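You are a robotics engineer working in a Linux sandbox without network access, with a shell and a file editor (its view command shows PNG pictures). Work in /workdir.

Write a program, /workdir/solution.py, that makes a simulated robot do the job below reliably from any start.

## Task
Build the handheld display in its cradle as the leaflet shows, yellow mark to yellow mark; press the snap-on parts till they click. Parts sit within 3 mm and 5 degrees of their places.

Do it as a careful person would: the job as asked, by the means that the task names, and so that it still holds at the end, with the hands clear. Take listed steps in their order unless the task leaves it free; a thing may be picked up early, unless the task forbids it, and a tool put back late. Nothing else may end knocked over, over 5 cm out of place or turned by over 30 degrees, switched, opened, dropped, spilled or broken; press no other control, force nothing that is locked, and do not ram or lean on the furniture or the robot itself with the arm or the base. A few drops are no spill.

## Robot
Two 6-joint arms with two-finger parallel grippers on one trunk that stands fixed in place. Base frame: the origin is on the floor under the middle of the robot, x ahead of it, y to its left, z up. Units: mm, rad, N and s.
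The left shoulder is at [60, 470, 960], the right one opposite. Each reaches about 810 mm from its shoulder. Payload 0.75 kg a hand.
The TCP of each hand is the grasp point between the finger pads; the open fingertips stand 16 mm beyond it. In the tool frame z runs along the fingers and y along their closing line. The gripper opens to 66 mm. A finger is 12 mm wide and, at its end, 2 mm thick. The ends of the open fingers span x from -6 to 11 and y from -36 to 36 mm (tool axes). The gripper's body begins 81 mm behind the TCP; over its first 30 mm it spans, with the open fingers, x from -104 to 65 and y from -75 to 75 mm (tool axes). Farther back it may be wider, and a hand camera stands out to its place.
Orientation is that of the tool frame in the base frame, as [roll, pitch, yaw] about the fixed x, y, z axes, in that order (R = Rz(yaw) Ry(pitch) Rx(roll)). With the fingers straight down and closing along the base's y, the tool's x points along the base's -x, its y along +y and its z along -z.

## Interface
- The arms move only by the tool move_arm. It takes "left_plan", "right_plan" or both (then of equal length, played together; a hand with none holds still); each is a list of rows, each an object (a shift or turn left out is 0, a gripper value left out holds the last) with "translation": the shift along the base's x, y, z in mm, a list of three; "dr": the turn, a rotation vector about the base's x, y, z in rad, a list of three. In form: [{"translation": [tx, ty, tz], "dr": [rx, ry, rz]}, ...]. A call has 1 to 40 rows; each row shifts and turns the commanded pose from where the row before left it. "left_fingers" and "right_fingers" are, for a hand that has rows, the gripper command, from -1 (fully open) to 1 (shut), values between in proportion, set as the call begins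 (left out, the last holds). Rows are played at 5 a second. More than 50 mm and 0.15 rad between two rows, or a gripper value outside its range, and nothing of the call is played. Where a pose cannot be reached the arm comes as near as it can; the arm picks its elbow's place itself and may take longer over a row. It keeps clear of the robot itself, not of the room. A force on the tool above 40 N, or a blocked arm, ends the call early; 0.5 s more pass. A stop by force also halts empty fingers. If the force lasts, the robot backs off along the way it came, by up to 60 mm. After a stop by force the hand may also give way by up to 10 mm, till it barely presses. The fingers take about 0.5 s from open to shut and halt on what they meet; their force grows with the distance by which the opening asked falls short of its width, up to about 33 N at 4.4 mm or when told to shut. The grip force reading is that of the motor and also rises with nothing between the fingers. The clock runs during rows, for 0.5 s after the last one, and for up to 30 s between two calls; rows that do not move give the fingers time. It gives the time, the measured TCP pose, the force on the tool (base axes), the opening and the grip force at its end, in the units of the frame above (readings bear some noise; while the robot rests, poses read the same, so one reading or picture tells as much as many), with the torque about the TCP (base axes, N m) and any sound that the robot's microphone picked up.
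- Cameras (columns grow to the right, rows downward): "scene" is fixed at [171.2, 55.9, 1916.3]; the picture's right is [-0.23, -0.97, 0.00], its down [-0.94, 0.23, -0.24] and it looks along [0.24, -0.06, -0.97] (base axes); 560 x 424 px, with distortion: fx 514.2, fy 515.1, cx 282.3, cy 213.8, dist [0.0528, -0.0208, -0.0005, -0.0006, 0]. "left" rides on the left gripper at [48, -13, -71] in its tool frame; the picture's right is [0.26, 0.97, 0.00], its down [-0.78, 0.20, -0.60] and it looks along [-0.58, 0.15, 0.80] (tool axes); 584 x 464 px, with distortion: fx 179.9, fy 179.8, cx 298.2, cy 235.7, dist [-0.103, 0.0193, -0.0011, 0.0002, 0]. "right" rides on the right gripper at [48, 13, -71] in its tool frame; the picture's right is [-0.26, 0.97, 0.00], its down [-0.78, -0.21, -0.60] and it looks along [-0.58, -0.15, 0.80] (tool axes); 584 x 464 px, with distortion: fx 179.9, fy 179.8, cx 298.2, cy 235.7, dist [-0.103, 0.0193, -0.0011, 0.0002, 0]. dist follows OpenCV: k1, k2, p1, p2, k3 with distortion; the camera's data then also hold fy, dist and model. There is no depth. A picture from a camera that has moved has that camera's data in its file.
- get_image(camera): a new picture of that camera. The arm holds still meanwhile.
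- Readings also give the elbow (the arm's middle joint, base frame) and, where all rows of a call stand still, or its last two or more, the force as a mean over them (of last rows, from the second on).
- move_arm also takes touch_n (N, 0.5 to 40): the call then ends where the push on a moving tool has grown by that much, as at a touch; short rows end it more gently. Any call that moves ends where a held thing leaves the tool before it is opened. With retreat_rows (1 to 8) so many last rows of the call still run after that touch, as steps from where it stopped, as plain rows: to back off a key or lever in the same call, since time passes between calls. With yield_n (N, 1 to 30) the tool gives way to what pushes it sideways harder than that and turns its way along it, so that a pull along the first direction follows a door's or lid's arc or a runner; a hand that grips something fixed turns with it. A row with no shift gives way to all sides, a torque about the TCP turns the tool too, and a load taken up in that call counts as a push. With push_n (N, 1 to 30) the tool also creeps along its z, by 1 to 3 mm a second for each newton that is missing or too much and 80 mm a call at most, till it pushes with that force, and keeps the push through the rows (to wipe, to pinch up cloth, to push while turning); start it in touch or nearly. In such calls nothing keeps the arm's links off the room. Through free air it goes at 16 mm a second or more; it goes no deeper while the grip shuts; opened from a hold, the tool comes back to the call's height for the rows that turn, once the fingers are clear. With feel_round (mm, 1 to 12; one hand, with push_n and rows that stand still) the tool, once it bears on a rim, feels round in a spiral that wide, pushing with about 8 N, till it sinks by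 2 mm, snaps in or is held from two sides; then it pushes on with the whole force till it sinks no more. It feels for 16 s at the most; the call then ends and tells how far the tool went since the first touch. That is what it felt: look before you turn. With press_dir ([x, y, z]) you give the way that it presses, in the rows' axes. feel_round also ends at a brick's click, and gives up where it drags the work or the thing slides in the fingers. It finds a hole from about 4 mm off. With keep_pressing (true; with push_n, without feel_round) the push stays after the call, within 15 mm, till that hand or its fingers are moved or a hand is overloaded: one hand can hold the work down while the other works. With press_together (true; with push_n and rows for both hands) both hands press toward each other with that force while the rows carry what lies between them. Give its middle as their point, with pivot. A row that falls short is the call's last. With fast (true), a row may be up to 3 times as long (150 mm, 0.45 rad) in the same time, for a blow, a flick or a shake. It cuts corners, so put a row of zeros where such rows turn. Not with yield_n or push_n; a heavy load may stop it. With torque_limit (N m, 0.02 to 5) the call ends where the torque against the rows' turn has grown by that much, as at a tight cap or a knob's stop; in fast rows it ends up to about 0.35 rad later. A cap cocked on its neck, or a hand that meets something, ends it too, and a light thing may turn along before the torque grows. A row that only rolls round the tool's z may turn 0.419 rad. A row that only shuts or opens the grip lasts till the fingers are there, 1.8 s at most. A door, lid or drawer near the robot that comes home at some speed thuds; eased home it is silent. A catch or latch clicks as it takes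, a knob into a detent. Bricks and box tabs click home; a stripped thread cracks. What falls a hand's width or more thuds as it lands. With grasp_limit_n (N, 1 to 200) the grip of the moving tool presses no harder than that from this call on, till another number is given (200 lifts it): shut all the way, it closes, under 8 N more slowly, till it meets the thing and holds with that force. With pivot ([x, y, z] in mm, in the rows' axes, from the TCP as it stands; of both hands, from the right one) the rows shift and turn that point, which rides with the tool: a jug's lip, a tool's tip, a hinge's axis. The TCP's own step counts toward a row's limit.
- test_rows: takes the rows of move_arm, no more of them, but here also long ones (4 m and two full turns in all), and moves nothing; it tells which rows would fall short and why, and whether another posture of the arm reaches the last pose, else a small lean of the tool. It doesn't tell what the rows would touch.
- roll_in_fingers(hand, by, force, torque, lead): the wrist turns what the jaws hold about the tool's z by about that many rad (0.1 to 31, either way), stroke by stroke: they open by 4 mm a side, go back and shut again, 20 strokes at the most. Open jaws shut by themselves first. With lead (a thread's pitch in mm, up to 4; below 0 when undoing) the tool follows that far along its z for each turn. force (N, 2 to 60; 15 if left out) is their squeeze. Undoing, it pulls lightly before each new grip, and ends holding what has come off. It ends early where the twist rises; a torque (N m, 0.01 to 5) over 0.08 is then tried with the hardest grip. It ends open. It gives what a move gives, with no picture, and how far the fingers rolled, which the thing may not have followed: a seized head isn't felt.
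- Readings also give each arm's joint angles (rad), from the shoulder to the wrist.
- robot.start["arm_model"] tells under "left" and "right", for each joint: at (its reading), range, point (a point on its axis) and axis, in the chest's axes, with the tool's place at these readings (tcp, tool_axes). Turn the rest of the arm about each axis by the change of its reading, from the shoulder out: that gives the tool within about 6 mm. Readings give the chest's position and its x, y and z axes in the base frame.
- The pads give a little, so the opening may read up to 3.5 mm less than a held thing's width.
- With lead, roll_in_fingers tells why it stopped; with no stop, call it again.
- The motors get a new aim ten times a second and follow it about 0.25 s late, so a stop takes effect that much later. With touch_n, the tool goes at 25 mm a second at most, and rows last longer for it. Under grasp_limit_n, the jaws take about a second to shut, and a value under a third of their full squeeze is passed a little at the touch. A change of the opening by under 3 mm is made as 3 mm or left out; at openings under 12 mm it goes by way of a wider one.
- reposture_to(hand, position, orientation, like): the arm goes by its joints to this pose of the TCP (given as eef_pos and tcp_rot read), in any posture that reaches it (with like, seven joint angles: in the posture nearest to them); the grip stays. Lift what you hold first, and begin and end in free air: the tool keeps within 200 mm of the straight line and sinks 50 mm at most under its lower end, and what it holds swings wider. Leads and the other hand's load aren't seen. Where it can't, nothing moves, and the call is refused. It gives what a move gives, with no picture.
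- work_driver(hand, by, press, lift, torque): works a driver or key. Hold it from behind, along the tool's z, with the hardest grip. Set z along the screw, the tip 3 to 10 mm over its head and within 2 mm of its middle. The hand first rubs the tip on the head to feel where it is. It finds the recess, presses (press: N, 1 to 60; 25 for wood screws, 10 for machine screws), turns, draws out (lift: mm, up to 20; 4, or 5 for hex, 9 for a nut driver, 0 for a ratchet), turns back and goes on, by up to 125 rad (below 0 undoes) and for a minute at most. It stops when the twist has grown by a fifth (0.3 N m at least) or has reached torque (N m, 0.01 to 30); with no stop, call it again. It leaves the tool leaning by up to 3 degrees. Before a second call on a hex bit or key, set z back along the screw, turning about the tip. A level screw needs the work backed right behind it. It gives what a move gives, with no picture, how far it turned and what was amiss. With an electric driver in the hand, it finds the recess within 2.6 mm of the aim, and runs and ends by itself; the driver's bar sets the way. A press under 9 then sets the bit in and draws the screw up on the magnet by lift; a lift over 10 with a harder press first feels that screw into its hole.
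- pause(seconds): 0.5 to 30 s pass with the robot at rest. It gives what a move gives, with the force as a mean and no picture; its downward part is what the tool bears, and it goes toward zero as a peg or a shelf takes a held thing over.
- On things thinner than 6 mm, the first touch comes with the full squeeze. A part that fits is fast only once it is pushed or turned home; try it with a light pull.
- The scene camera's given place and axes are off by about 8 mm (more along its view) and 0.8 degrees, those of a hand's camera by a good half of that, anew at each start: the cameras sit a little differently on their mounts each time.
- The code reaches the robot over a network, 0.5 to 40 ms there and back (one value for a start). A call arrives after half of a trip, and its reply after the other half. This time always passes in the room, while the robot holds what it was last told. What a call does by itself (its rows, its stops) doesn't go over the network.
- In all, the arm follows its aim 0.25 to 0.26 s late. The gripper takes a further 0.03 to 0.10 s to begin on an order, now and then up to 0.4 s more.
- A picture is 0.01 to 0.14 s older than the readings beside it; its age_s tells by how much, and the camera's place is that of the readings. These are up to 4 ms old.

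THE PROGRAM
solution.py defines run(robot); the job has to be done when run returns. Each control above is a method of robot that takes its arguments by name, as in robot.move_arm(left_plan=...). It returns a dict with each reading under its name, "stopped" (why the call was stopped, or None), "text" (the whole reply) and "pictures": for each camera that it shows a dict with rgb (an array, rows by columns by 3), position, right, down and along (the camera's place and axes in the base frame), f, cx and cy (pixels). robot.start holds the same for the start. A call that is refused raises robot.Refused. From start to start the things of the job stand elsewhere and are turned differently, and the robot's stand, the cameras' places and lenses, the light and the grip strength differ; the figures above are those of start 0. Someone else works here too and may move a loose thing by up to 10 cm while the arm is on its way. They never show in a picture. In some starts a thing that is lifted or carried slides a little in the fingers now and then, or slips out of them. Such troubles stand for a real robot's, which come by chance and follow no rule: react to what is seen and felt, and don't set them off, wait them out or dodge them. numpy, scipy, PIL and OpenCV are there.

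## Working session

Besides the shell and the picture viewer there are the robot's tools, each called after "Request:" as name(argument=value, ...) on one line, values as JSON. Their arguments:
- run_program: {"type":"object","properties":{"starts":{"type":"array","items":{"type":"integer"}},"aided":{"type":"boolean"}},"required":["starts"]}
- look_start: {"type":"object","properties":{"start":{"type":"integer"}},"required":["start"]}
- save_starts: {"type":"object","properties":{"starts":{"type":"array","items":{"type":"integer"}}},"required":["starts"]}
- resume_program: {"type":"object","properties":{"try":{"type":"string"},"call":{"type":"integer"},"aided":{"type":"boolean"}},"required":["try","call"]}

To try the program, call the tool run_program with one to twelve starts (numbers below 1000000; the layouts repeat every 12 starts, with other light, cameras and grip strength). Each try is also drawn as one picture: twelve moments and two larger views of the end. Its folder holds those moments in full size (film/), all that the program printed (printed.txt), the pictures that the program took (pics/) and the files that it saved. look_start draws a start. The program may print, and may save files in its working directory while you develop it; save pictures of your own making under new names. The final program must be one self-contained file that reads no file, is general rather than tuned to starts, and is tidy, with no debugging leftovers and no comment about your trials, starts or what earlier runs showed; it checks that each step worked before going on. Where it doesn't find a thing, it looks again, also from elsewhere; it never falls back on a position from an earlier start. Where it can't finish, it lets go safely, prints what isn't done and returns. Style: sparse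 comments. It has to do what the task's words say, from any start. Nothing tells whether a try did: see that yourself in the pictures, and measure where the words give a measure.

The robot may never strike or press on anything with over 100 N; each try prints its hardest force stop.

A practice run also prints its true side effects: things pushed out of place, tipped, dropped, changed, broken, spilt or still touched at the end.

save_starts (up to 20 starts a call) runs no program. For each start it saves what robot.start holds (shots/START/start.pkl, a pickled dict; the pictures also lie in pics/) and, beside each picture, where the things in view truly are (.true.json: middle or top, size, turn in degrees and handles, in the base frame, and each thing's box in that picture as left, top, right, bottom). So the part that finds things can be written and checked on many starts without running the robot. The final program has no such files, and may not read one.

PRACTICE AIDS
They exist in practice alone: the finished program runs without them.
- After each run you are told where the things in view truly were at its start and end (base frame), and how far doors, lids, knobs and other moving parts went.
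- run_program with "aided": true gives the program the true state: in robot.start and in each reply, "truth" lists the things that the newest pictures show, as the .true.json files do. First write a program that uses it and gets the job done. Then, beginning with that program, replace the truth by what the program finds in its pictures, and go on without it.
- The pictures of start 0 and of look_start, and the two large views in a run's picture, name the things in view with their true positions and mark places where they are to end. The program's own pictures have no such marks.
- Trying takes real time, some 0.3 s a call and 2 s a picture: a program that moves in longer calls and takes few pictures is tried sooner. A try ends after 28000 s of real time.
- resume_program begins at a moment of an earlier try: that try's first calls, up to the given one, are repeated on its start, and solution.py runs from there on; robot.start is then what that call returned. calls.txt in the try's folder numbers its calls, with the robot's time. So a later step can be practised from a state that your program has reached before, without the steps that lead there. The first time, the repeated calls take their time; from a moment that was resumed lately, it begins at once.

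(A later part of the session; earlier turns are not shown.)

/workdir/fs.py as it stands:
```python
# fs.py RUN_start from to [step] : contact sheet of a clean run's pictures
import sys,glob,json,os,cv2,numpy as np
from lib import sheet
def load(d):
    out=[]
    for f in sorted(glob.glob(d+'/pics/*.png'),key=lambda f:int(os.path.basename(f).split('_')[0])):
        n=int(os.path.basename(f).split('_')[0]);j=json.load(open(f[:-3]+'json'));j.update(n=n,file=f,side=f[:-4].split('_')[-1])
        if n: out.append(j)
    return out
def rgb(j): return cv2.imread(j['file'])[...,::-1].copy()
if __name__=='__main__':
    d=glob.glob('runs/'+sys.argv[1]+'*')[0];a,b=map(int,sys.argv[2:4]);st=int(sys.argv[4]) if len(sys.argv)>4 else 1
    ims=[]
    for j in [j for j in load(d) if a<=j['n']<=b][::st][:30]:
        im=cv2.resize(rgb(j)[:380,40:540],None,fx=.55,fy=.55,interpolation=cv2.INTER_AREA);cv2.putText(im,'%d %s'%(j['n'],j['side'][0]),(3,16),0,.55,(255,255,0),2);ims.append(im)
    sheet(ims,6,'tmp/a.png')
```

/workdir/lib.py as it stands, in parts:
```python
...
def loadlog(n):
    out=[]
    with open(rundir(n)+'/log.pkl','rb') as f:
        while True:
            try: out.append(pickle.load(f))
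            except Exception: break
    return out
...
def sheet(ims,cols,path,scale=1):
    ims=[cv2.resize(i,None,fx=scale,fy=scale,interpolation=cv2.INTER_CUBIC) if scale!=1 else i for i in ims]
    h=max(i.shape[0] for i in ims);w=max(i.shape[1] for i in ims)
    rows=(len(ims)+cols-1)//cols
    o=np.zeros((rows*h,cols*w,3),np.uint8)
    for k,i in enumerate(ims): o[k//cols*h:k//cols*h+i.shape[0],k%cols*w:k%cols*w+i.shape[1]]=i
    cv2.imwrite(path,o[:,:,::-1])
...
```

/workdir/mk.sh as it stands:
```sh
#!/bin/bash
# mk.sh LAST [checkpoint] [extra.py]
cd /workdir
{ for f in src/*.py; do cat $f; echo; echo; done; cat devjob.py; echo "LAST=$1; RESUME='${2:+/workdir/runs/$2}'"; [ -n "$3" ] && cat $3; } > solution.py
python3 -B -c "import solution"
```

View /workdir/tmp/a.png

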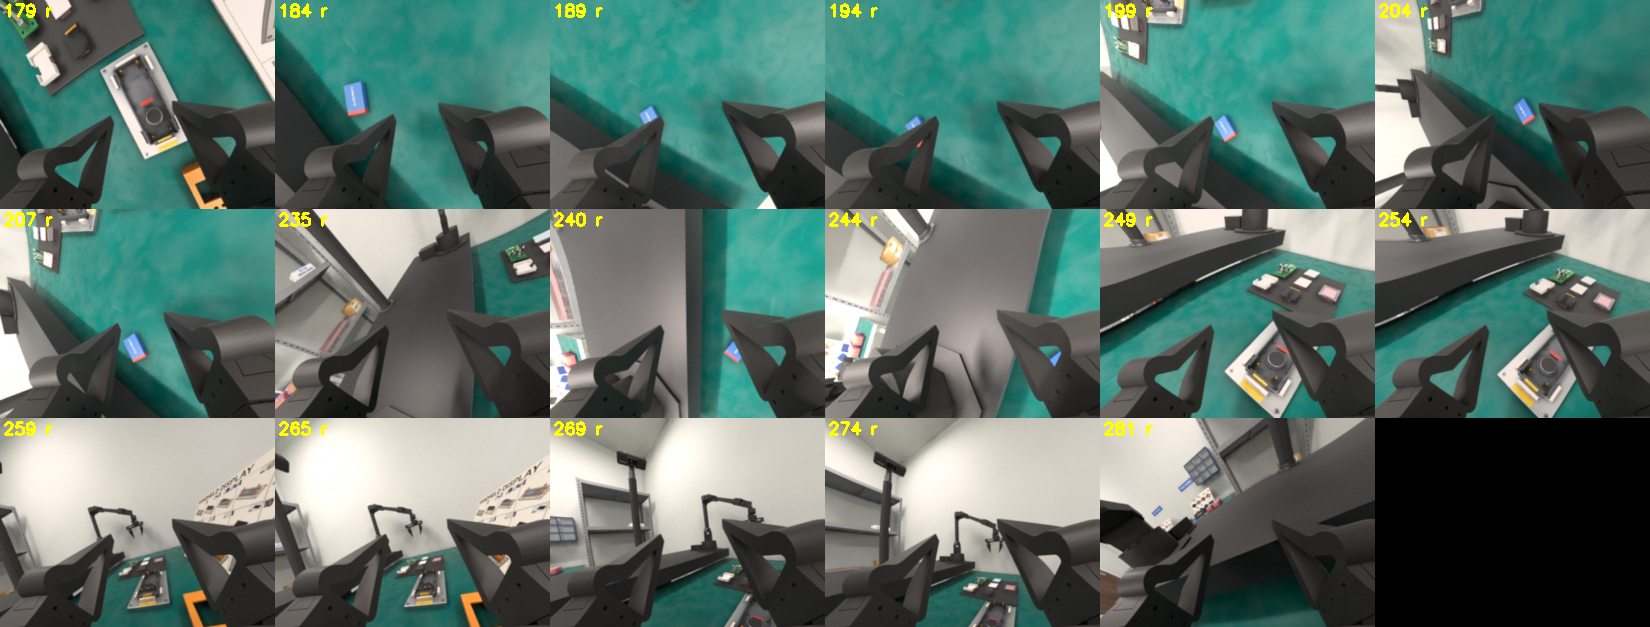

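```bash
cd /workdir && python3 - <<'E'
from fs import load
import numpy as np
for j in load('runs/055_start207'):
    if j['n']>=700: print(j['n'],j['side'][0],np.round(j['position']).astype(int).tolist(),end=' | ')
E
python3 fs.py 055_start207 770 1400
```

```text
702 l [491, 256, 871] | 715 l [405, -21, 922] | 718 l [524, 12, 910] | 720 l [525, 11, 893] | 757 l [505, 10, 929] | 761 l [613, 344, 897] | 764 l [598, 302, 871] | 780 l [565, 346, 934] | 784 l [596, 324, 891] | 790 l [632, 285, 932] | 795 l [497, 72, 965] | 800 l [496, 192, 958] | 804 l [587, 319, 887] | 811 l [611, 252, 970] | 816 l [626, 396, 969] | 820 l [597, 323, 890] | 826 l [576, 342, 930] | 830 l [597, 324, 891] | 836 l [643, 281, 932] | 841 l [496, 72, 964] | 847 l [494, 192, 957] | 851 l [587, 319, 889] | 857 l [611, 252, 971] | 862 l [625, 398, 969] | 867 l [496, 313, 958] | 872 l [495, 432, 957] | 877 l [314, 280, 973] | 883 l [344, 12, 972] | 888 r [491, -75, 962] | 893 r [492, -195, 956] | 898 r [606, -252, 970] | 903 r [621, -396, 968] | 908 r [491, -315, 957] | 913 r [490, -434, 956] | 919 r [310, -285, 971] | 924 r [341, -16, 970] | 929 l [595, 325, 889] | 934 l [577, 340, 930] | 937 l [595, 323, 890] | 943 l [644, 281, 933] | 948 l [495, 73, 963] | 953 l [496, 193, 958] | 959 l [611, 252, 971] | 964 l [625, 397, 969] | 969 l [495, 312, 956] | 974 l [494, 432, 957] | 979 l [314, 281, 973] | 984 l [345, 12, 972] | 989 r [491, -76, 961] | 994 r [492, -196, 956] | 1000 r [607, -252, 969] | 1005 r [621, -397, 968] | 1010 r [490, -315, 957] | 1015 r [489, -435, 957] | 1020 r [309, -285, 971] | 1025 r [342, -15, 970] | 1030 l [596, 324, 888] | 1035 l [576, 340, 931] | 1041 l [643, 280, 931] | 1046 l [496, 74, 965] | 1051 l [494, 192, 958] | 1055 l [586, 318, 886] | 1061 l [612, 252, 971] | 1066 l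 [625, 397, 970] | 1071 l [496, 312, 959] | 1076 l [495, 433, 957] | 1081 l [315, 280, 974] | 1087 l [345, 11, 972] | 1092 r [490, -75, 961] | 1097 r [490, -197, 957] | 1102 r [606, -252, 970] | 1107 r [621, -396, 969] | 1112 r [490, -315, 957] | 1117 r [490, -435, 958] | 1122 r [311, -285, 970] | 1127 r [342, -15, 970] | 1133 l [576, 340, 931] | 1138 l [643, 280, 931] | 1143 l [496, 73, 964] | 1148 l [495, 193, 957] | 1152 l [587, 318, 889] | 1158 l [612, 252, 971] | 1163 l [626, 396, 969] | 1168 l [495, 312, 958] | 1173 l [495, 434, 958] | 1178 l [314, 281, 972] | 1184 l [346, 12, 973] | 1189 r [490, -76, 960] | 1194 r [489, -195, 955] | 1199 r [606, -252, 971] | 1204 r [621, -396, 968] | 1209 r [489, -316, 958] | 1214 r [490, -435, 958] | 1219 r [311, -285, 972] | 1224 r [341, -15, 970] | 
```

View /workdir/runs/055_start207/film.png

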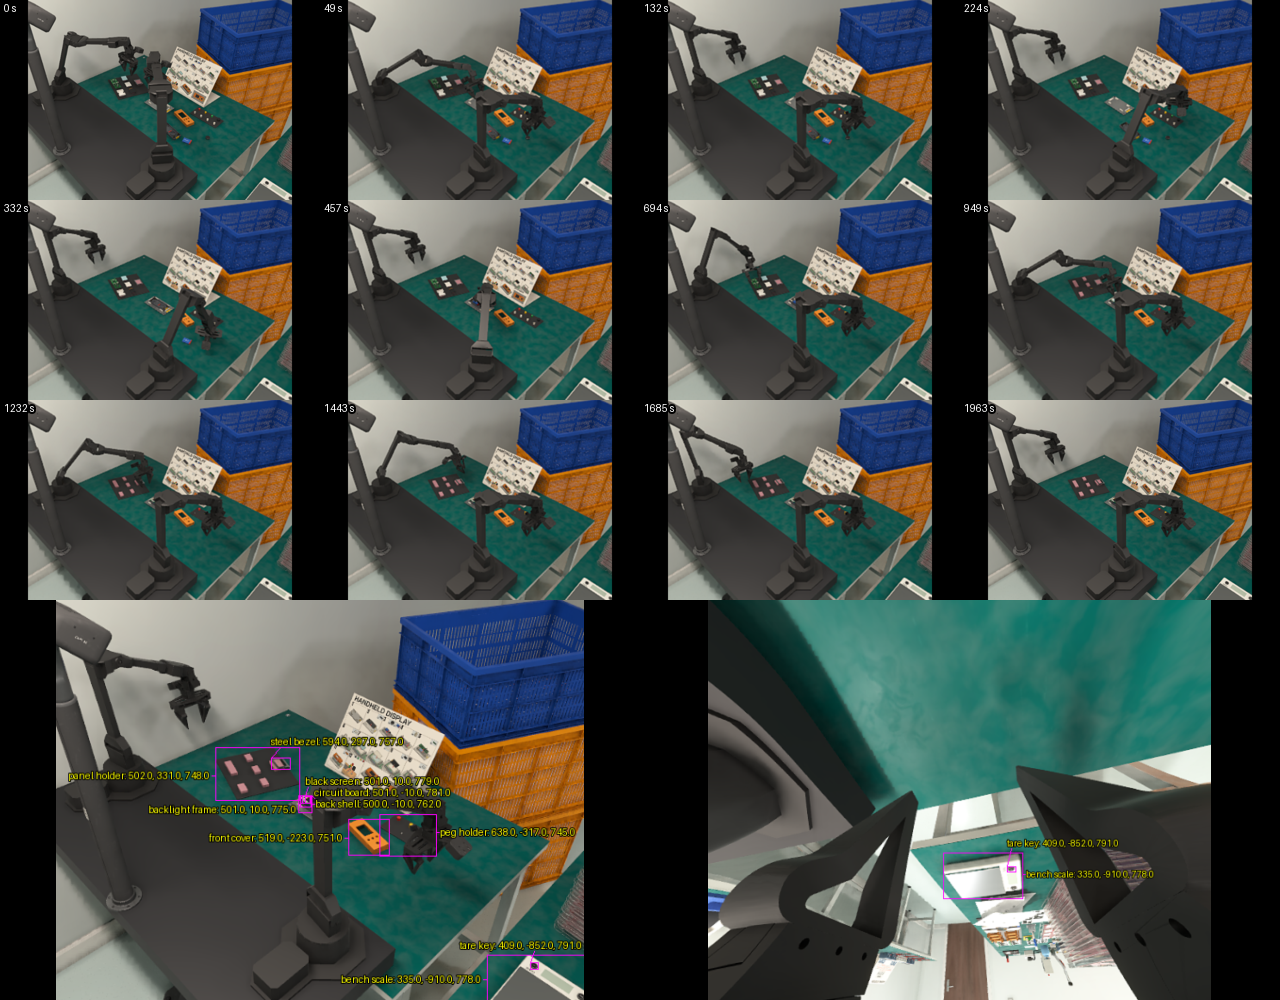

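```bash
cd /workdir && python3 - <<'E'
from fs import load,rgb
from lib import sheet
import cv2
ims=[]
for j in load('runs/055_start207'):
    if j['n'] in (761,764,780,784,790,804,816,820):
        im=cv2.resize(rgb(j)[60:330,130:450],None,fx=1.3,fy=1.3,interpolation=cv2.INTER_CUBIC);cv2.putText(im,str(j['n']),(3,16),0,.55,(255,255,0),2);ims.append(im)
sheet(ims,4,'tmp/a.png')
E
sed -n 328,362p solution.py; sed -n 545,690p solution.py; sed -n 1040,1168p solution.py
```

```text
SHADOW = (Shape([slab(rect(2000, 2000), -1, 0.05, np.multiply(BENCH, 0.65), edges=False)]), flat(0, 0, BENCH_Z))


def rest(kind=None):
    """What lies right under a part that waits on a foam holder."""
    depth = 8 if kind == "bezel" else 12 if kind else 0
    solids = [slab(rect(190, 120) if kind else rect(60, 60), -depth - 5, -depth, FOAM, edges=False)]
    if kind:
        solids.append(slab(rect(*PEDESTALS[kind][:2]), -depth, 12 - depth, PINK))
    return [(Shape([solid]), np.eye(4)) for solid in solids]


# where on the two holders the parts wait
HOLDERS = {"panel holder": {kind: pedestal[2:] for kind, pedestal in PEDESTALS.items()},
           "peg holder": {"red cap": (-78, 25), "yellow cap": (-26, 25), "green cap": (26, 25), "knob": (78, 25)}}

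# for each part: the height of its foot while it waits, what it waits on, and the turn after which it looks alike
WAITING = {
    **{kind: (BENCH_Z, [], 2 * np.pi) for kind in (*HOLDERS, "cradle", "shell", "cover", "battery")},
    **{kind: (BENCH_Z + 17, rest(kind), 2 * np.pi) for kind in ("board", "screen")},
    **{kind: (BENCH_Z + 17, rest(kind), np.pi) for kind in ("frame", "light guide", "diffuser")},
    **{kind: (BENCH_Z + 6, rest(), 0) for kind in SMALL},
    **{kind: (BENCH_Z, [], np.pi) for kind in TIPPED},
    "speaker": (BENCH_Z, [], 0),
    "bezel": (BENCH_Z + 13, rest("bezel"), np.pi)}
WAITING.update({kind: (BENCH_Z, [], WAITING[kind.removeprefix("flipped ")][2]) for kind in FLIPPED})


# ---------------------------------------------------------------- fitting models to pictures

class View:
    """A picture, its lens and the best known pose of its camera."""
    lenses = {}



def tint(rgb):
    rgb = np.asarray(rgb, float) + 15
    return rgb / rgb.sum(-1, keepdims=True) - 1 / 3


def colours(view, shape, T, others):
    """Seen and expected colours at points on a body, and which points lie on it and which beside it."""
    uv = view.project(apply(T, shape.corners))
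    low, high = uv.min(0), uv.max(0)
    uv = np.stack(np.meshgrid(*np.linspace(low - 4, high + 4, 40).T), -1).reshape(-1, 2)
    uv = uv[view.shows(uv)]
    _, expected, owner = cast([(shape, T), *others], view.T[:3, 3], view.rays(uv))
    return lookup(view.rgb, uv), expected, owner == 0, (owner != 0) & (expected.max(1) > 20)


def shaded(view, shape, T, others):
    """The shape as dim as it looks in the shadow of the fingers."""
    seen, expected, on, _ = colours(view, shape, T, others)
    shape = copy(shape)
    if on.sum() > 60:
        shape.light = np.clip(np.median(seen[on].sum(1) / expected[on].sum(1)), 0.2, 1)
    return shape


def unlike(seen, expected):
    """How far seen colours are from expected ones, with little regard to light and saturation."""
    light = np.log((seen.sum(-1) + 60) / (expected.sum(-1) + 60))
    seen, expected = tint(seen), tint(expected)
    strength = np.clip((seen * expected).sum(-1) / (norm(expected) ** 2 + 1e-6), 0.55, 1.4)
    return (norm(seen - strength[..., None] * expected) / 0.07) ** 2 + (light / 0.9) ** 2


def likeness(view, shape, T, others):
    seen, expected, on, beside = colours(view, shape, T, others)
    if on.sum() < 60:
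        return 0.0
    match = np.exp(-unlike(seen, expected))
    _, hue, share = np.unique(np.rint(tint(expected[on]) * 7) @ (1, 10, 100), return_inverse=True, return_counts=True)
    return np.average(match[on], weights=share[hue] ** -0.6) * (0.5 + 0.5 * match[beside].sum() / max(beside.sum(), 1))


def unexplained(view, shape, scene):
    """The view, painted over wherever the scene accounts for its colours as well as the shape would."""
    uv = np.stack(np.meshgrid(*(np.arange(0.5, size, 2) for size in view.size)), -1)
    expected = cast(scene, view.T[:3, 3], view.rays(uv).reshape(-1, 3))[1].reshape(*uv.shape[:2], 3)
    seen, known = lookup(view.rgb, uv), view.shows(uv) & (expected.max(2) > 20)
    seen = seen * np.median((expected.sum(2) / (seen.sum(2) + 1))[known])
    own = np.min([unlike(seen, solid.colour) for solid in shape.solids[:2]], 0)
    novel = np.clip(4 * (np.minimum(unlike(seen, expected), 1.5) - own), 0, 1) * known
    novel = cv2.resize(cv2.medianBlur(novel.astype(np.float32), 3), view.size)[..., None]
    painted = copy(view)
    painted.rgb, painted.blurred = (novel * view.rgb + (1 - novel) * PAINT).astype(np.float32), {}
    return painted


def standing_out(view, painted, shape, T, others):
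    """How much more of a body is left unpainted than of its surroundings."""
    seen, _, on, beside = colours(view, shape, T, others)
    left = norm(colours(painted, shape, T, others)[0] - PAINT) / (norm(seen - PAINT) + 1)
    return left[on].sum() / (on.sum() + 1) - 1.5 * left[beside].sum() / (beside.sum() + 1)


def mismatch(view, corners, scenes):
    """How far the picture is from each scene's colours round `corners`."""
    uv = view.project(corners)
    uv = np.stack(np.meshgrid(*np.linspace(uv.min(0) - 4, uv.max(0) + 4, 60).T), -1).reshape(-1, 2)
    on = view.shows(uv)
    seen, misses = lookup(view.rgb, uv)[on], []
    for scene in scenes:
        expected = cast(scene, view.T[:3, 3], view.rays(uv))[1]
        expected = cv2.GaussianBlur(expected.reshape(60, 60, 3), (0, 0), 1.0).reshape(-1, 3)[on]
        gain = np.clip((seen * expected).sum(0) / ((expected ** 2).sum(0) + 1), 0.5, 2.2)
        misses.append(np.abs(seen - gain * expected).sum() / (on.sum() + 1))
    return np.array(misses) + 1


def dimple(view, face):
    """How bright the middle of a small round face is, as a share of a ring round it."""
    spots = np.array(list(product(np.arange(-1.5, 1.6, 0.5), np.arange(-1.5, 1.6, 0.5), [0])))
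    grey = lookup(view.rgb, view.project(apply(face, spots[:, None] + loft(([(0, 0), *disc(8)], 0))))).sum(2) + 15
    return (grey[:, 0] / np.percentile(grey[:, 1:], 20, axis=1)).min()


def slopes(image):
    """Colour gradients along x and y, of unit length where they are strong."""
    image = cv2.GaussianBlur(np.asarray(image, np.float32), (0, 0), 1.0)
    gx, gy = cv2.Sobel(image, -1, 1, 0, scale=1 / 8), cv2.Sobel(image, -1, 0, 1, scale=1 / 8)
    size = np.sqrt((gx * gx + gy * gy).sum(2, keepdims=True) + 12)
    return gx / size, gy / size


def sketch(bodies, eye, centre, cells):
    """The colours that `eye` would see through a level grid round `centre`."""
    rays = np.stack([*np.meshgrid(cells, cells), np.zeros((len(cells),) * 2)], -1).reshape(-1, 3) + centre - eye
    return cast(bodies, eye, rays / norm(rays)[:, None])[1].reshape(len(cells), -1, 3).astype(np.float32)


def sightings(view, shape, foot, ground, period, count):
    """The flat poses at which the body best matches the picture, laid out on the plane of the body's top."""
    radius, eye, top = norm(shape.corners[:, :2]).max(), view.T[:3, 3], foot + shape.face
    step = float(np.clip(radius / 14, 1.3, 4))
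    half, reach = int(radius / step) + (4 if period else 9), 1.1 * (eye[2] - top) + radius
    cells, span = np.arange(-half, half + 1) * step, np.arange(-reach - 8 * step, reach + 8 * step, step)
    pts = np.stack([*np.meshgrid(eye[0] + span, eye[1] + span), np.full((len(span),) * 2, top)], -1)
    uv, mask = view.project(pts), np.ones(view.rgb.shape[:2], np.float32)
    for solid, U in ((solid, U) for s, U in view.fingers for solid in s.solids):
        cv2.fillConvexPoly(mask, cv2.convexHull(view.project(apply(U, solid.pts)).astype(np.int32)), 0)
    clear = (view.shows(uv) * lookup(cv2.erode(mask, np.ones((9, 9))), uv))[..., None]
    seen = [g * clear for g in slopes(lookup(view.image(2 if step > 2 else 1), uv))]
    pts = pts[half:-half, half:-half]
    best, turn = np.zeros(pts.shape[:2], np.float32), np.zeros(pts.shape[:2])

    def match(plan, rows, columns):
        model = slopes(plan)
        window = np.s_[rows[0]:rows[-1] + len(cells), columns[0]:columns[-1] + len(cells)]
        return (sum(cv2.matchTemplate(a[window], b, cv2.TM_CCORR) for a, b in zip(seen, model))
                / (np.square(model).sum() + 10))

    def bodies(x, y):
        return [(shape, flat(x, y, foot)), *((s, flat(x, y, foot) @ U) for s, U in ground)]

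    everywhere = np.arange(len(pts))
    if period:
        plan = sketch(bodies(0, 0), np.array([0, 0, top + 3000]), (0, 0, top), cells)
        for yaw in np.arange(0, period, 2 * step / radius):
            M = cv2.getRotationMatrix2D((half, half), -yaw / DEG, 1)
            score = match(cv2.warpAffine(plan, M, plan.shape[:2], borderMode=cv2.BORDER_REPLICATE), *[everywhere] * 2)
            best, turn = np.maximum(best, score), np.where(score > best, yaw, turn)
    else:
        for rows, columns in product(np.array_split(everywhere, 6), repeat=2):
            centre = pts[rows[len(rows) // 2], columns[len(columns) // 2]]
            best[np.ix_(rows, columns)] = match(sketch(bodies(*centre[:2]), eye, centre, cells), rows, columns)
    found = []
    for _ in range(count):
        row, column = np.unravel_index(best.argmax(), best.shape)
        if best[row, column] > 0.15:
            found.append(flat(*pts[row, column, :2], foot, turn[row, column]))
        cv2.circle(best, (int(column), int(row)), int(0.6 * radius / step) + 3, 0, -1)
    return found


# ---------------------------------------------------------------- what is known

class Belief:

class Thing:
    """A body whose pose `T` is given in the base frame, or in the tool frame while a hand holds it."""

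    def __init__(self, belief, kind, T):
        self.become(kind)
        self.T, self.holder, self.held_as, self.parent = T, None, None, None
        self.tries, self.strayed, self.stuck, self.doubted = 0, False, False, []
        self.slot = belief.join(self, [2, 2, 0.4, 0.003, 0.003, 0.03 if self.period else 1e-4])

    def become(self, kind):
        self.kind, self.shape = kind, SHAPES[kind]
        self.ground, self.period = WAITING[kind][1:]

    def correct(self, change):
        self.T = self.T @ twist(change)

    def pose(self):
        return self.holder.hand() @ self.T if self.holder else self.T

    def rests_on(self, other):
        return self is other or self.parent is not None and self.parent.rests_on(other)


class Scene:
    def __init__(self, robot):
        self.belief, self.ear, self.things = Belief(), Ear(), []
        self.arms = [Arm(robot, side, self.belief, self.ear) for side in ("left", "right")]

    def add(self, kind, T):
        self.things.append(Thing(self.belief, kind, T))
        return self.things[-1]

    def bodies(self, without=None):
        return [(t.shape, t.pose()) for t in self.things if t is not without]

    def loosen(self, thing, sigmas):
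        """The thing may have shifted, and with it all that rests on it."""
        G = self.belief.rows(*((t.slot, adjoint(inv(t.pose()) @ thing.pose()).T)
                               for t in self.things if t.rests_on(thing))).T * sigmas
        self.belief.P += G @ G.T

    def reset(self, thing, T, sigmas, parent=None, holder=None):
        """Gives the thing a new pose, known to `sigmas` relative to its parent."""
        thing.T, thing.parent, thing.holder = T, parent, holder
        tie = (parent.slot, adjoint(inv(T) @ parent.T)) if parent else (thing.slot, np.zeros((6, 6)))
        self.belief.rewrite(thing.slot, self.belief.rows(tie))
        self.belief.loosen(thing.slot, sigmas)

    @staticmethod
    def evidence(fit, view, softness=1):
        """The twist that a fit reports, and its covariance with what the models leave out."""
        doubt = np.linalg.inv(fit.info + np.diag([1 / 60 ** 2] * 3 + [1.0] * 3))
        sight = apply(inv(fit.frame), view.T[:3, 3])
        blur = 0.25 * softness / (norm(fit.edges.uv.std(0)) + 1)
        floor = np.diag(np.square([0.1 + 0.0008 * norm(sight)] * 3 + [0.003 + 0.6 * blur] * 2 + [0.002]))
        floor[:3, :3] += np.outer(sight, sight) * (0.001 + blur) ** 2
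        return doubt @ fit.pull, doubt + floor

    def measure(self, arm, view, thing, slack=np.zeros(6), least=0.4):
        """Refines the belief with the thing's edges in `view`. If they disagree, it has moved by up to `slack`."""
        frame, view.T = thing.pose(), arm.camera()
        H = self.belief.rows((thing.slot, np.eye(6)), (arm.slot, arm.sensitivity(frame, thing.holder is arm)))
        known = H @ self.belief.P @ H.T
        others = [*self.bodies(thing), *arm.fingers(), *((s, frame @ T) for s, T in thing.ground)]
        others += [SHADOW] * (thing.strayed and not thing.holder)
        shape, doubt = thing.shape, known + np.diag(np.square(slack) + FUZZ ** 2)
        if thing.holder:
            shape = shaded(view, SHAPES.get("held " + thing.kind, shape), frame, others)
        fit, offset = Fit(view, [(shape, frame)], frame, doubt, others), np.zeros(6)
        if slack[0] > 3 and fit.score < 0.8:
            # The edge of a shadow can pass for the thing's own.
            narrow = np.diag([0.45, 0.45, 1, 1, 1, 0.3])
            for seed in [fit.frame @ flat(*d, 0) for d in 6 * np.r_[np.eye(2), -np.eye(2)]]:
                rival = Fit(view, [(shape, seed)], seed, narrow @ doubt @ narrow, others)
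                if rival.score > fit.score + 0.02:
                    fit, offset = rival, untwist(inv(frame) @ seed)
        if fit.count < 8 or fit.score < least:
            return False
        miss, noise = self.evidence(fit, view, 2.5 if thing.holder and not thing.period else 1)
        miss += offset
        if miss @ np.linalg.solve(doubt + noise, miss) > 22:
            return False
        if miss @ np.linalg.solve(known + noise, miss) > 16:
            self.loosen(thing, slack)
        self.belief.update(H, miss, noise)
        return True

    def fit_fingers(self, arm, view):
        """Finds the camera's place on the gripper from the fingers in its picture."""
        hand, fingers = arm.hand(), arm.fingers()
        H = self.belief.rows((arm.slot, arm.sensitivity(hand, True)))
        known, view.T = H @ self.belief.P @ H.T, arm.camera()
        seeds = [np.zeros(6)]
        if np.trace(known) > 9:
            seeds += [side * np.r_[d, 0, 0, 0] for d in root(known[:3, :3]).T * 1.3 for side in SIDES]
        fits = [Fit(view, [(s, hand @ twist(d) @ inv(hand) @ T) for s, T in fingers], hand @ twist(d),
                    known + np.diag(FUZZ ** 2), self.bodies()) for d in seeds]
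        fit, seed = max(zip(fits, seeds), key=lambda pair: pair[0].score)
        if fit.score > 0.4:
            miss, noise = self.evidence(fit, view)
            self.belief.update(H, miss + seed, noise)
        return fit.score > 0.4

    def assess(self, arm, view, kind, first, lie, ground, scenery=()):
        """Fits a part of this kind near `first`. If it fits, yields a mark for how surely it is there, and its pose."""
        shape, period = SHAPES[kind], WAITING[kind][2]
        S = arm.sensitivity(first, False)
        doubt = S @ self.belief.P[arm.slot, arm.slot] @ S.T + np.diag(np.square([50, 50, *lie, 1]))
        near = np.array([3, 3, np.inf, np.inf, np.inf, max(0.06, 1.7 / norm(shape.high[:2])) if period else 1e-3])
        doubt = np.linalg.inv(np.linalg.inv(doubt) + np.diag(near ** -2))
        fit = Fit(view, [(shape, first)], first, doubt, [*view.fingers, *scenery, *((s, first @ U) for s, U in ground)])
        if fit.score > 0.3:
            others = [*view.fingers, *scenery, *((s, fit.frame @ U) for s, U in ground)]
            whole = view.shows(view.project(apply(fit.frame, shape.corners))).mean()
            yield fit.score * likeness(view, shape, fit.frame, others) * whole * fit.count / (fit.count + 4), fit.frame

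    def candidates(self, arm, view, kind):
        """Places where `view` shows a part of this kind as it waits for its turn, each with its mark."""
        (foot, ground, period), shape = WAITING[kind], SHAPES[kind]
        return [(mark, flat(*T[:2, 3], foot, yaw_of(T)), view)
                for seen in sightings(view, shape, foot, ground, period, 9 if norm(shape.high[:2]) < 18 else 4)
                for first in (seen, seen @ flat(0, 0, 0, np.pi))[:1 + (period > np.pi)]
                for mark, T in self.assess(arm, view, kind, first, (1, 0.005, 0.005), ground)]


# ---------------------------------------------------------------- the leaflet's steps

# base, seat: the part it is put on, and where.  grip: how far behind the part's middle and how high the fingers end.
```

View /workdir/tmp/a.png

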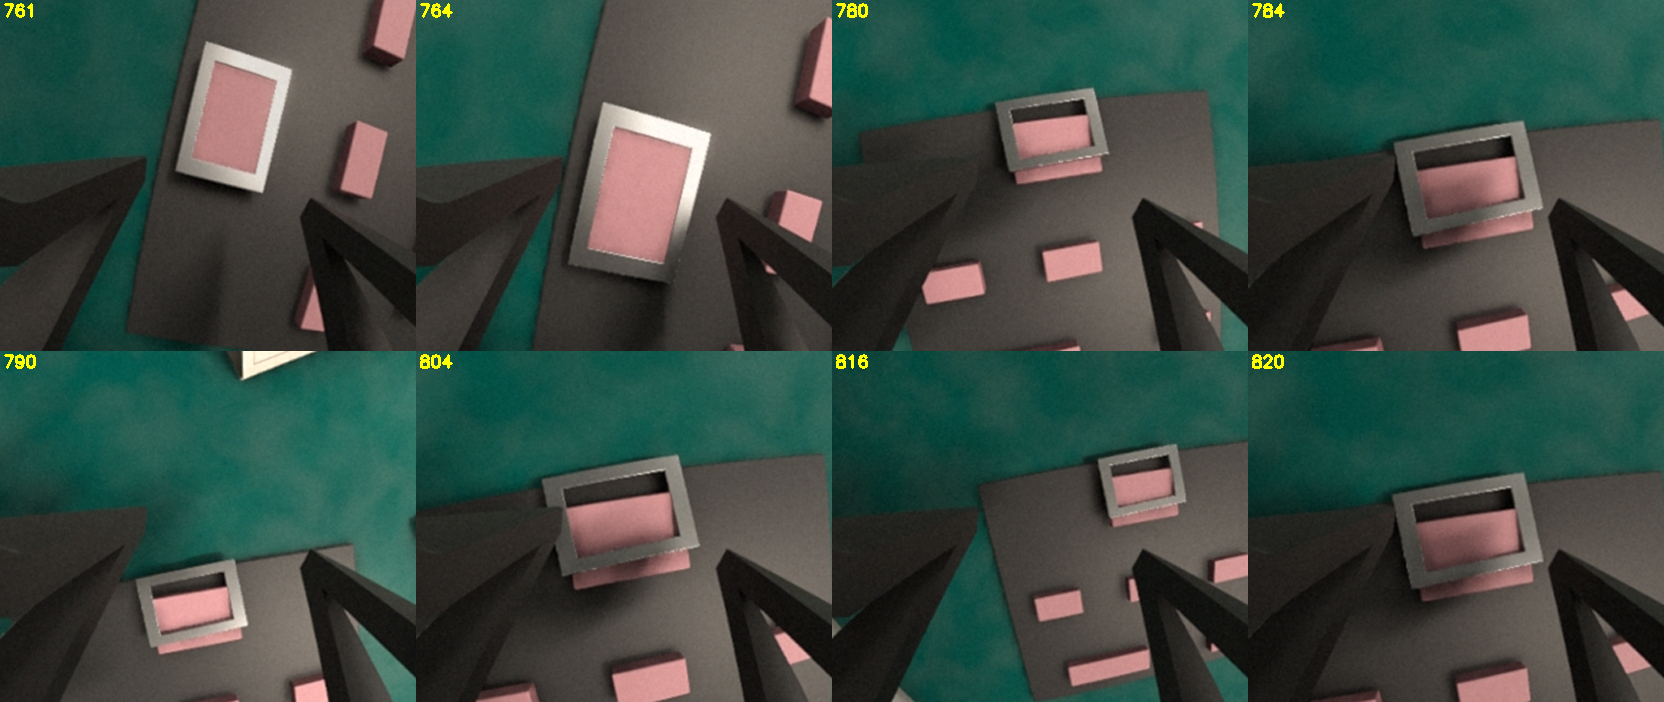

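```bash
cd /workdir && ./mk.sh 13
```

```text
(no output)
```

Request:
run_program(starts=[207,209], aided=true)

```text
start 207: the program ran to its end; ended at 1108 s after 732 calls; force stops 0; side effects: none; picture: runs/056_start207/film.png
truly, at the start (base frame, mm): back shell middle [368.0, -240.0, 752.0], turned -99.0 degrees; round speaker middle [490.0, -441.0, 745.0], turned -77.0 degrees; white spacer middle [615.0, -292.0, 752.0], turned -89.0 degrees; white spacer middle [616.0, -344.0, 752.0], turned -89.0 degrees; white spacer middle [618.0, -396.0, 752.0], turned -89.0 degrees; circuit board middle [440.0, 408.0, 771.0], turned -109.0 degrees; light guide middle [534.0, 418.0, 758.0], turned -114.0 degrees; diffuser middle [502.0, 331.0, 757.0], turned -111.0 degrees; black screen middle [470.0, 245.0, 758.0], turned -108.0 degrees; battery middle [379.0, -370.0, 745.0], turned -73.0 degrees; backlight frame middle [389.0, 272.0, 763.0], turned -111.0 degrees; steel bezel middle [582.0, 302.0, 756.0], turned -111.0 degrees; front cover middle [519.0, -223.0, 751.0], turned -104.0 degrees; yellow key cap middle [665.0, -290.0, 752.0], turned -89.0 degrees; green key cap middle [666.0, -342.0, 752.0], turned -89.0 degrees; black wheel cap middle [668.0, -394.0, 754.0], turned -89.0 degrees
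truly, at the end (base frame, mm): back shell middle [501.0, -11.0, 762.0], turned -90.0 degrees; circuit board middle [501.0, -11.0, 781.0], turned -90.0 degrees; black screen middle [501.0, 9.0, 779.0], turned -91.0 degrees; steel bezel middle [501.0, 9.0, 780.0], turned -91.0 degrees; front cover middle [519.0, -223.0, 751.0], turned -104.0 degrees; panel holder middle [502.0, 331.0, 748.0], turned -111.0 degrees; tare key middle [409.0, -852.0, 791.0], slid to -0.0 (shut 0.0, open 2.0); peg holder middle [641.0, -318.0, 745.0], turned -89.0 degrees; bench scale middle [335.0, -910.0, 778.0], turned 90.0 degrees
truly, parts that move: tare key slides from 0 (shut) to 2 (open) mm: -0 at the start, -0 to -0 on the way, -0 at the end

start 209: the program ran to its end; ended at 1165 s after 783 calls; force stops 0; side effects: none; picture: runs/056_start209/film.png
truly, at the start (base frame, mm): back shell middle [442.0, -231.0, 752.0], turned -78.0 degrees; round speaker middle [434.0, -431.0, 745.0], turned -93.0 degrees; white spacer middle [614.0, -255.0, 752.0], turned -74.0 degrees; white spacer middle [628.0, -305.0, 752.0], turned -74.0 degrees; white spacer middle [643.0, -355.0, 752.0], turned -74.0 degrees; white spacer middle [658.0, -405.0, 752.0], turned -74.0 degrees; circuit board middle [351.0, 302.0, 771.0], turned -88.0 degrees; light guide middle [436.0, 343.0, 758.0], turned -93.0 degrees; diffuser middle [435.0, 251.0, 757.0], turned -90.0 degrees; black screen middle [435.0, 159.0, 758.0], turned -87.0 degrees; battery middle [329.0, -398.0, 745.0], turned -119.0 degrees; backlight frame middle [350.0, 157.0, 763.0], turned -90.0 degrees; steel bezel middle [520.0, 250.0, 756.0], turned -90.0 degrees; front cover middle [535.0, -235.0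, 751.0], turned -88.0 degrees; red key cap middle [662.0, -241.0, 752.0], turned -74.0 degrees; yellow key cap middle [676.0, -291.0, 752.0], turned -74.0 degrees
truly, at the end (base frame, mm): back shell middle [500.0, -11.0, 762.0], turned -90.0 degrees; circuit board middle [501.0, -11.0, 781.0], turned -90.0 degrees; black screen middle [501.0, 8.0, 779.0], turned -90.0 degrees; steel bezel middle [501.0, 9.0, 780.0], turned -90.0 degrees; front cover middle [535.0, -235.0, 751.0], turned -88.0 degrees; red key cap middle [662.0, -241.0, 752.0], turned -73.0 degrees; yellow key cap middle [676.0, -291.0, 752.0], turned -73.0 degrees; green key cap middle [691.0, -341.0, 752.0], turned -73.0 degrees; black wheel cap middle [706.0, -391.0, 754.0], turned -73.0 degrees; panel holder middle [435.0, 251.0, 748.0], turned -90.0 degrees; tare key middle [409.0, -852.0, 791.0], slid to -0.0 (shut 0.0, open 2.0); peg holder middle [660.0, -323.0, 745.0], turned -73.0 degrees; bench scale middle [335.0, -910.0, 778.0], turned 90.0 degrees
truly, parts that move: tare key slides from 0 (shut) to 2 (open) mm: -0 at the start, -0 to -0 on the way, -0 at the end
```

```bash
cd /workdir && cat exp22.py; echo ------; cat exp20.py; echo -----; cat show.py; echo ----; cat rs.py; ls runs/056_start209 | tr '\n' ' '; grep -n "CHECKPOINT" runs/056_start20[79]/say.txt | tr '\n' ' '; python3 - <<'E'
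from lib import *
L=loadlog('/workdir/runs/056_start209')
print(L[0][4]['text'][:2500])
print(L[0][4]['arm_model']['right'])
print(L[0][4].keys())
E
```

```text
def main(job,first):
    for a in job.arms:
        if a.side+'_joint angles' in LOG.start: a.read(LOG.start)
        a.lose_control()
    step=STEPS[first]
    for k in range(first,LAST):
        try:
            job.install(STEPS[k]);say('RESULT ok',k,truth(STEPS[k].kind))
        except Trouble as e: say('RESULT FAIL',e);break
    say('ALL DONE');job.withdraw()
------
KEY={'knob':'wheel','red cap':'red key','yellow cap':'yellow key','green cap':'green key','cover':'front cover'}
def tr(kind): return truth(KEY.get(kind,kind))
DROP={'rows':None}
_play=Arm.play
def _p(self,rows,**o):
    th=DROP.get('thing')
    if DROP['rows'] is not None and th.holder is self and not o:
        k=DROP['rows']
        if len(rows)==1: DROP['rows']=0
        if k<len(rows) or len(rows)==1:
            DROP['rows']=None;origin=self.hand()[:3,3]
            if k>0 and len(rows)>1: _play(self,rows[:k])
            at=self.hand()[:3,3];f=self.side+'_fingers'
            try:
                _play(self,(rows[k:k+7] if len(rows)>1 else [])+[{}]*2,**{f:float(np.clip(1-(self.opening+7)/33,-1,1))})
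                _play(self,[{}]*3,**{f:1.0})
            except Lost: pass
            say('DROPPED',th.kind,at,self.hand()[:3,3]);self.lose_control();self.origin=origin
            raise Lost('harness drop')
        DROP['rows']-=len(rows)
    return _play(self,rows,**o)
Arm.play=_p
def main(job,first):
    rng=np.random.default_rng(int(abs(job.things[1].T[0,3])*1e4))
    chosen=set(rng.choice([k for k in range(18) if k!=10],NDROP,replace=False).tolist()) if not FIXED else FIXED
    say('chosen',sorted(chosen))
    for k in range(first,LAST):
        save(job,k);step=STEPS[k]
        if k in chosen:
            DROP['thing']=next((t for t in job.things if t.kind==step.kind and not t.parent),None)
            DROP['rows']=int(rng.integers(6,58)) if DROP['thing'] else None
        try:
            job.install(step)
            if k in chosen: say('RESULT ok',k,step.kind,tr(step.kind))
        except Trouble as e:
            say('RESULT FAIL',k,step.kind,tr(step.kind))
            if step.kind in('shell','board','frame'): break
            for t in job.things:
                if t.kind.endswith(step.kind) and t.tries:
                    try: job.recover(t)
                    except Trouble: pass
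                    t.holder=None;t.parent=job.built['cradle']
        DROP['rows']=None
    say('ALL DONE');job.withdraw()
NDROP=3;FIXED=None
-----
# show.py run [from to] [filter-out regex]: say.txt merged with truth of selected things
import sys,re
from lib import *
d=glob.glob('/workdir/runs/'+sys.argv[1]+'*')[0]
lo,hi=(int(sys.argv[2]),int(sys.argv[3])) if len(sys.argv)>3 else (0,99999)
skip=sys.argv[4] if len(sys.argv)>4 else 'see (cradle|shell)'
names=sys.argv[5].split(',') if len(sys.argv)>5 else []
T={e[0]:e[4].get('truth',[]) for e in loadlog(d)} if names else {}
last=None
for l in open(d+'/say.txt'):
    m=re.match(r'\d+',l)
    if not m: print(l.rstrip());continue
    n=int(m.group())
    if lo<=n<=hi and not re.search(skip,l):
        t=' | '.join('%s %s y%d t%d'%(t['name'].split()[-1][:5],' '.join('%d'%c for c in t['centre']),t.get('yaw',0),t.get('tilt',0)) for t in T.get(n,[]) if any(k in t['name'] for k in names))
        print(re.sub(r'\[ ','[',re.sub(' +',' ',l.rstrip())),('  >> '+t) if t!=last and t else '');last=t
----
# rs.py RUN : per drop summary
import sys,re
from lib import *
KEY={'knob':'wheel','red cap':'red key','yellow cap':'yellow key','green cap':'green key','cover':'front cover'}
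for d in sorted(glob.glob('/workdir/runs/'+sys.argv[1]+'*')):
    T={e[0]:e[4].get('truth',[]) for e in loadlog(d) if e[1]=='get_image'}
    S=open(d+'/say.txt').read().split('\n');print('==',d[-12:]);cur=None
    for l in S:
        m=re.match(r'(\d+) (DROPPED (.*?) \[|TROUBLE the part slipped|RESULT|  adopt|retrieve|CHECKPOINT)',l)
        k=re.match(r'\d+ ([a-z][a-z ]+) (left|right) \[',l)
        if k and not k.group(1).startswith('retr'): kind=k.group(1)
        if not m: continue
        n=int(m.group(1))
        if 'DROPPED' in l or 'slipped' in l and not cur:
            cur=n;k=min(x for x in T if x>n)
            print(' ',n,kind,'hand',re.findall(r'\[[^\]]*\]',l)[:1],'->',[(t['centre'],t.get('yaw'),t.get('tilt')) for t in T[k] if KEY.get(kind,kind) in t['name']][-4:])
        elif 'RESULT' in l: print('    ',' '.join(l.split()[:4]),'calls',n-(cur or n))
        elif 'CHECKPOINT' in l: cur=None
calls.txt cp_0.pkl cp_1.pkl cp_10.pkl cp_11.pkl cp_12.pkl cp_13.pkl cp_2.pkl cp_3.pkl cp_4.pkl cp_5.pkl cp_6.pkl cp_7.pkl cp_8.pkl cp_9.pkl film film.png fits.pkl log.pkl pics printed.txt say.txt solution.py runs/056_start207/say.txt:43:54 CHECKPOINT 0 runs/056_start207/say.txt:75:91 CHECKPOINT 1 runs/056_start207/say.txt:131:150 CHECKPOINT 2 runs/056_start207/say.txt:181:201 CHECKPOINT 3 runs/056_start207/say.txt:220:242 CHECKPOINT 4 runs/056_start207/say.txt:258:282 CHECKPOINT 5 runs/056_start207/say.txt:300:326 CHECKPOINT 6 runs/056_start207/say.txt:341:369 CHECKPOINT 7 runs/056_start207/say.txt:374:404 CHECKPOINT 8 runs/056_start207/say.txt:431:457 CHECKPOINT 9 runs/056_start207/say.txt:528:551 CHECKPOINT 10 runs/056_start207/say.txt:589:613 CHECKPOINT 11 runs/056_start207/say.txt:654:675 CHECKPOINT 12 runs/056_start207/say.txt:718:730 CHECKPOINT 13 runs/056_start209/say.txt:43:54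 CHECKPOINT 0 runs/056_start209/say.txt:82:98 CHECKPOINT 1 runs/056_start209/say.txt:144:163 CHECKPOINT 2 runs/056_start209/say.txt:196:216 CHECKPOINT 3 runs/056_start209/say.txt:234:256 CHECKPOINT 4 runs/056_start209/say.txt:273:297 CHECKPOINT 5 runs/056_start209/say.txt:314:340 CHECKPOINT 6 runs/056_start209/say.txt:361:389 CHECKPOINT 7 runs/056_start209/say.txt:398:428 CHECKPOINT 8 runs/056_start209/say.txt:471:498 CHECKPOINT 9 runs/056_start209/say.txt:561:585 CHECKPOINT 10 runs/056_start209/say.txt:633:658 CHECKPOINT 11 runs/056_start209/say.txt:703:725 CHECKPOINT 12 runs/056_start209/say.txt:768:781 CHECKPOINT 13 clock: 0.0
left_eef_pos: [345.5, 77.7, 999.0]
left_tcp_rot: [3.129, -0.007, 3.14]
left_contact_force: [-0.7, -0.2, -0.2]
left_ft_torque: [0.01, 0.0, -0.03]
left_gripper_width: 65.9
left_grip_force: 0.0
left_joint angles: [0.942, 0.466, 0.0, 1.114, 0.0, 1.576, 0.939]
left_elbow: [171.0, 317.9, 1201.1]
right_eef_pos: [289.8, -749.0, 970.2]
right_tcp_rot: [3.114, -0.025, 3.14]
right_contact_force: [-0.1, 0.0, 1.0]
right_ft_torque: [-0.06, -0.03, 0.02]
right_gripper_width: 65.9
right_grip_force: 0.1
right_joint angles: [-0.881, 0.072, 0.0, 1.785, 0.0, 1.321, -0.88]
right_elbow: [112.1, -533.1, 1255.1]
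chest position: [0.3, -0.1, 960.0]
chest axes: [[1.0, 0.0, 0.0], [0.0, 1.0, 0.0], [0.0, 0.0, 1.0]]
{'at': [-0.88122, 0.07243, 0.0, 1.78617, -0.00087, 1.32034, -0.88034], 'range': [[-3.05433, 3.05433], [-1.81514, 1.22173], [0.0, 0.0], [0.03491, 3.10669], [-3.05433, 3.05433], [-1.8326, 2.19911], [-3.05433, 3.05433]], 'point': [[60.0, -470.0, -48.0], [60.0, -470.0, 0.0], [60.0, -470.0, 0.0], [111.6, -532.6, 294.9], [233.6, -680.5, 238.2], [294.6, -754.5, 209.8], [292.0, -751.6, 105.1]], 'axis': [[0.0, 0.0, 1.0], [0.7716, 0.6362, 0.0], [0.0, 0.0, 0.0], [0.7716, 0.6362, 0.0], [0.61, -0.7399, -0.2837], [0.7714, 0.6363, -0.0008], [-0.0243, 0.0282, -0.9993]], 'slides': [False, False, False, False, False, False, False], 'tcp': [289.8, -748.9, 10.2], 'tool_axes': [[-0.9997, 0.0012, 0.0236], [0.0018, 0.9996, 0.0282], [-0.0235, 0.0282, -0.9993]]}
dict_keys(['stopped', 'text', 'clock', 'left_eef_pos', 'left_tcp_rot', 'left_contact_force', 'left_ft_torque', 'left_gripper_width', 'left_grip_force', 'left_joint angles', 'left_elbow', 'right_eef_pos', 'right_tcp_rot', 'right_contact_force', 'right_ft_torque', 'right_gripper_width', 'right_grip_force', 'right_joint angles', 'right_elbow', 'chest position', 'chest axes', 'truth', 'pictures', 'arm_model'])
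```

```bash
cd /workdir && ./mk.sh 3 056_start209/cp_2.pkl exp22.py
```

```text
(no output)
```

Request:
resume_program(try="055_start209", call=156, aided=true)

```text
start 209: the program ran to its end; ended at 583 s after 81 calls; force stops 2, the hardest at 43 N; side effects: none; picture: runs/057_start209/film.png
truly, at the start (base frame, mm): back shell middle [442.0, -231.0, 752.0], turned -78.0 degrees; round speaker middle [434.0, -431.0, 745.0], turned -93.0 degrees; white spacer middle [614.0, -255.0, 752.0], turned -74.0 degrees; white spacer middle [628.0, -305.0, 752.0], turned -74.0 degrees; white spacer middle [643.0, -355.0, 752.0], turned -74.0 degrees; white spacer middle [658.0, -405.0, 752.0], turned -74.0 degrees; circuit board middle [351.0, 302.0, 771.0], turned -88.0 degrees; light guide middle [436.0, 343.0, 758.0], turned -93.0 degrees; diffuser middle [435.0, 251.0, 757.0], turned -90.0 degrees; black screen middle [435.0, 159.0, 758.0], turned -87.0 degrees; battery middle [329.0, -398.0, 745.0], turned -119.0 degrees; backlight frame middle [350.0, 157.0, 763.0], turned -90.0 degrees; steel bezel middle [520.0, 250.0, 756.0], turned -90.0 degrees; front cover middle [535.0, -235.0, 751.0], turned -88.0 degrees; red key cap middle [662.0, -241.0, 752.0], turned -74.0 degrees; yellow key cap middle [676.0, -291.0, 752.0], turned -74.0 degrees
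truly, at the end (base frame, mm): back shell middle [500.0, -9.0, 762.0], turned -90.0 degrees; round speaker middle [501.0, -40.0, 759.0], turned -63.0 degrees; white spacer middle [614.0, -255.0, 752.0], turned -74.0 degrees; white spacer middle [628.0, -305.0, 752.0], turned -74.0 degrees; white spacer middle [643.0, -355.0, 752.0], turned -74.0 degrees; white spacer middle [658.0, -405.0, 752.0], turned -74.0 degrees; circuit board middle [351.0, 302.0, 771.0], turned -88.0 degrees; light guide middle [436.0, 343.0, 758.0], turned -93.0 degrees; diffuser middle [435.0, 251.0, 757.0], turned -90.0 degrees; black screen middle [435.0, 159.0, 758.0], turned -87.0 degrees; battery middle [247.0, -343.0, 745.0], turned -123.0 degrees; backlight frame middle [350.0, 157.0, 763.0], turned -90.0 degrees; steel bezel middle [520.0, 250.0, 756.0], turned -90.0 degrees; front cover middle [535.0, -235.0, 751.0], turned -88.0 degrees; red key cap middle [662.0, -241.0, 752.0], turned -74.0 degrees; yellow key cap middle [676.0, -291.0, 752.0], turned -74.0 degrees
```

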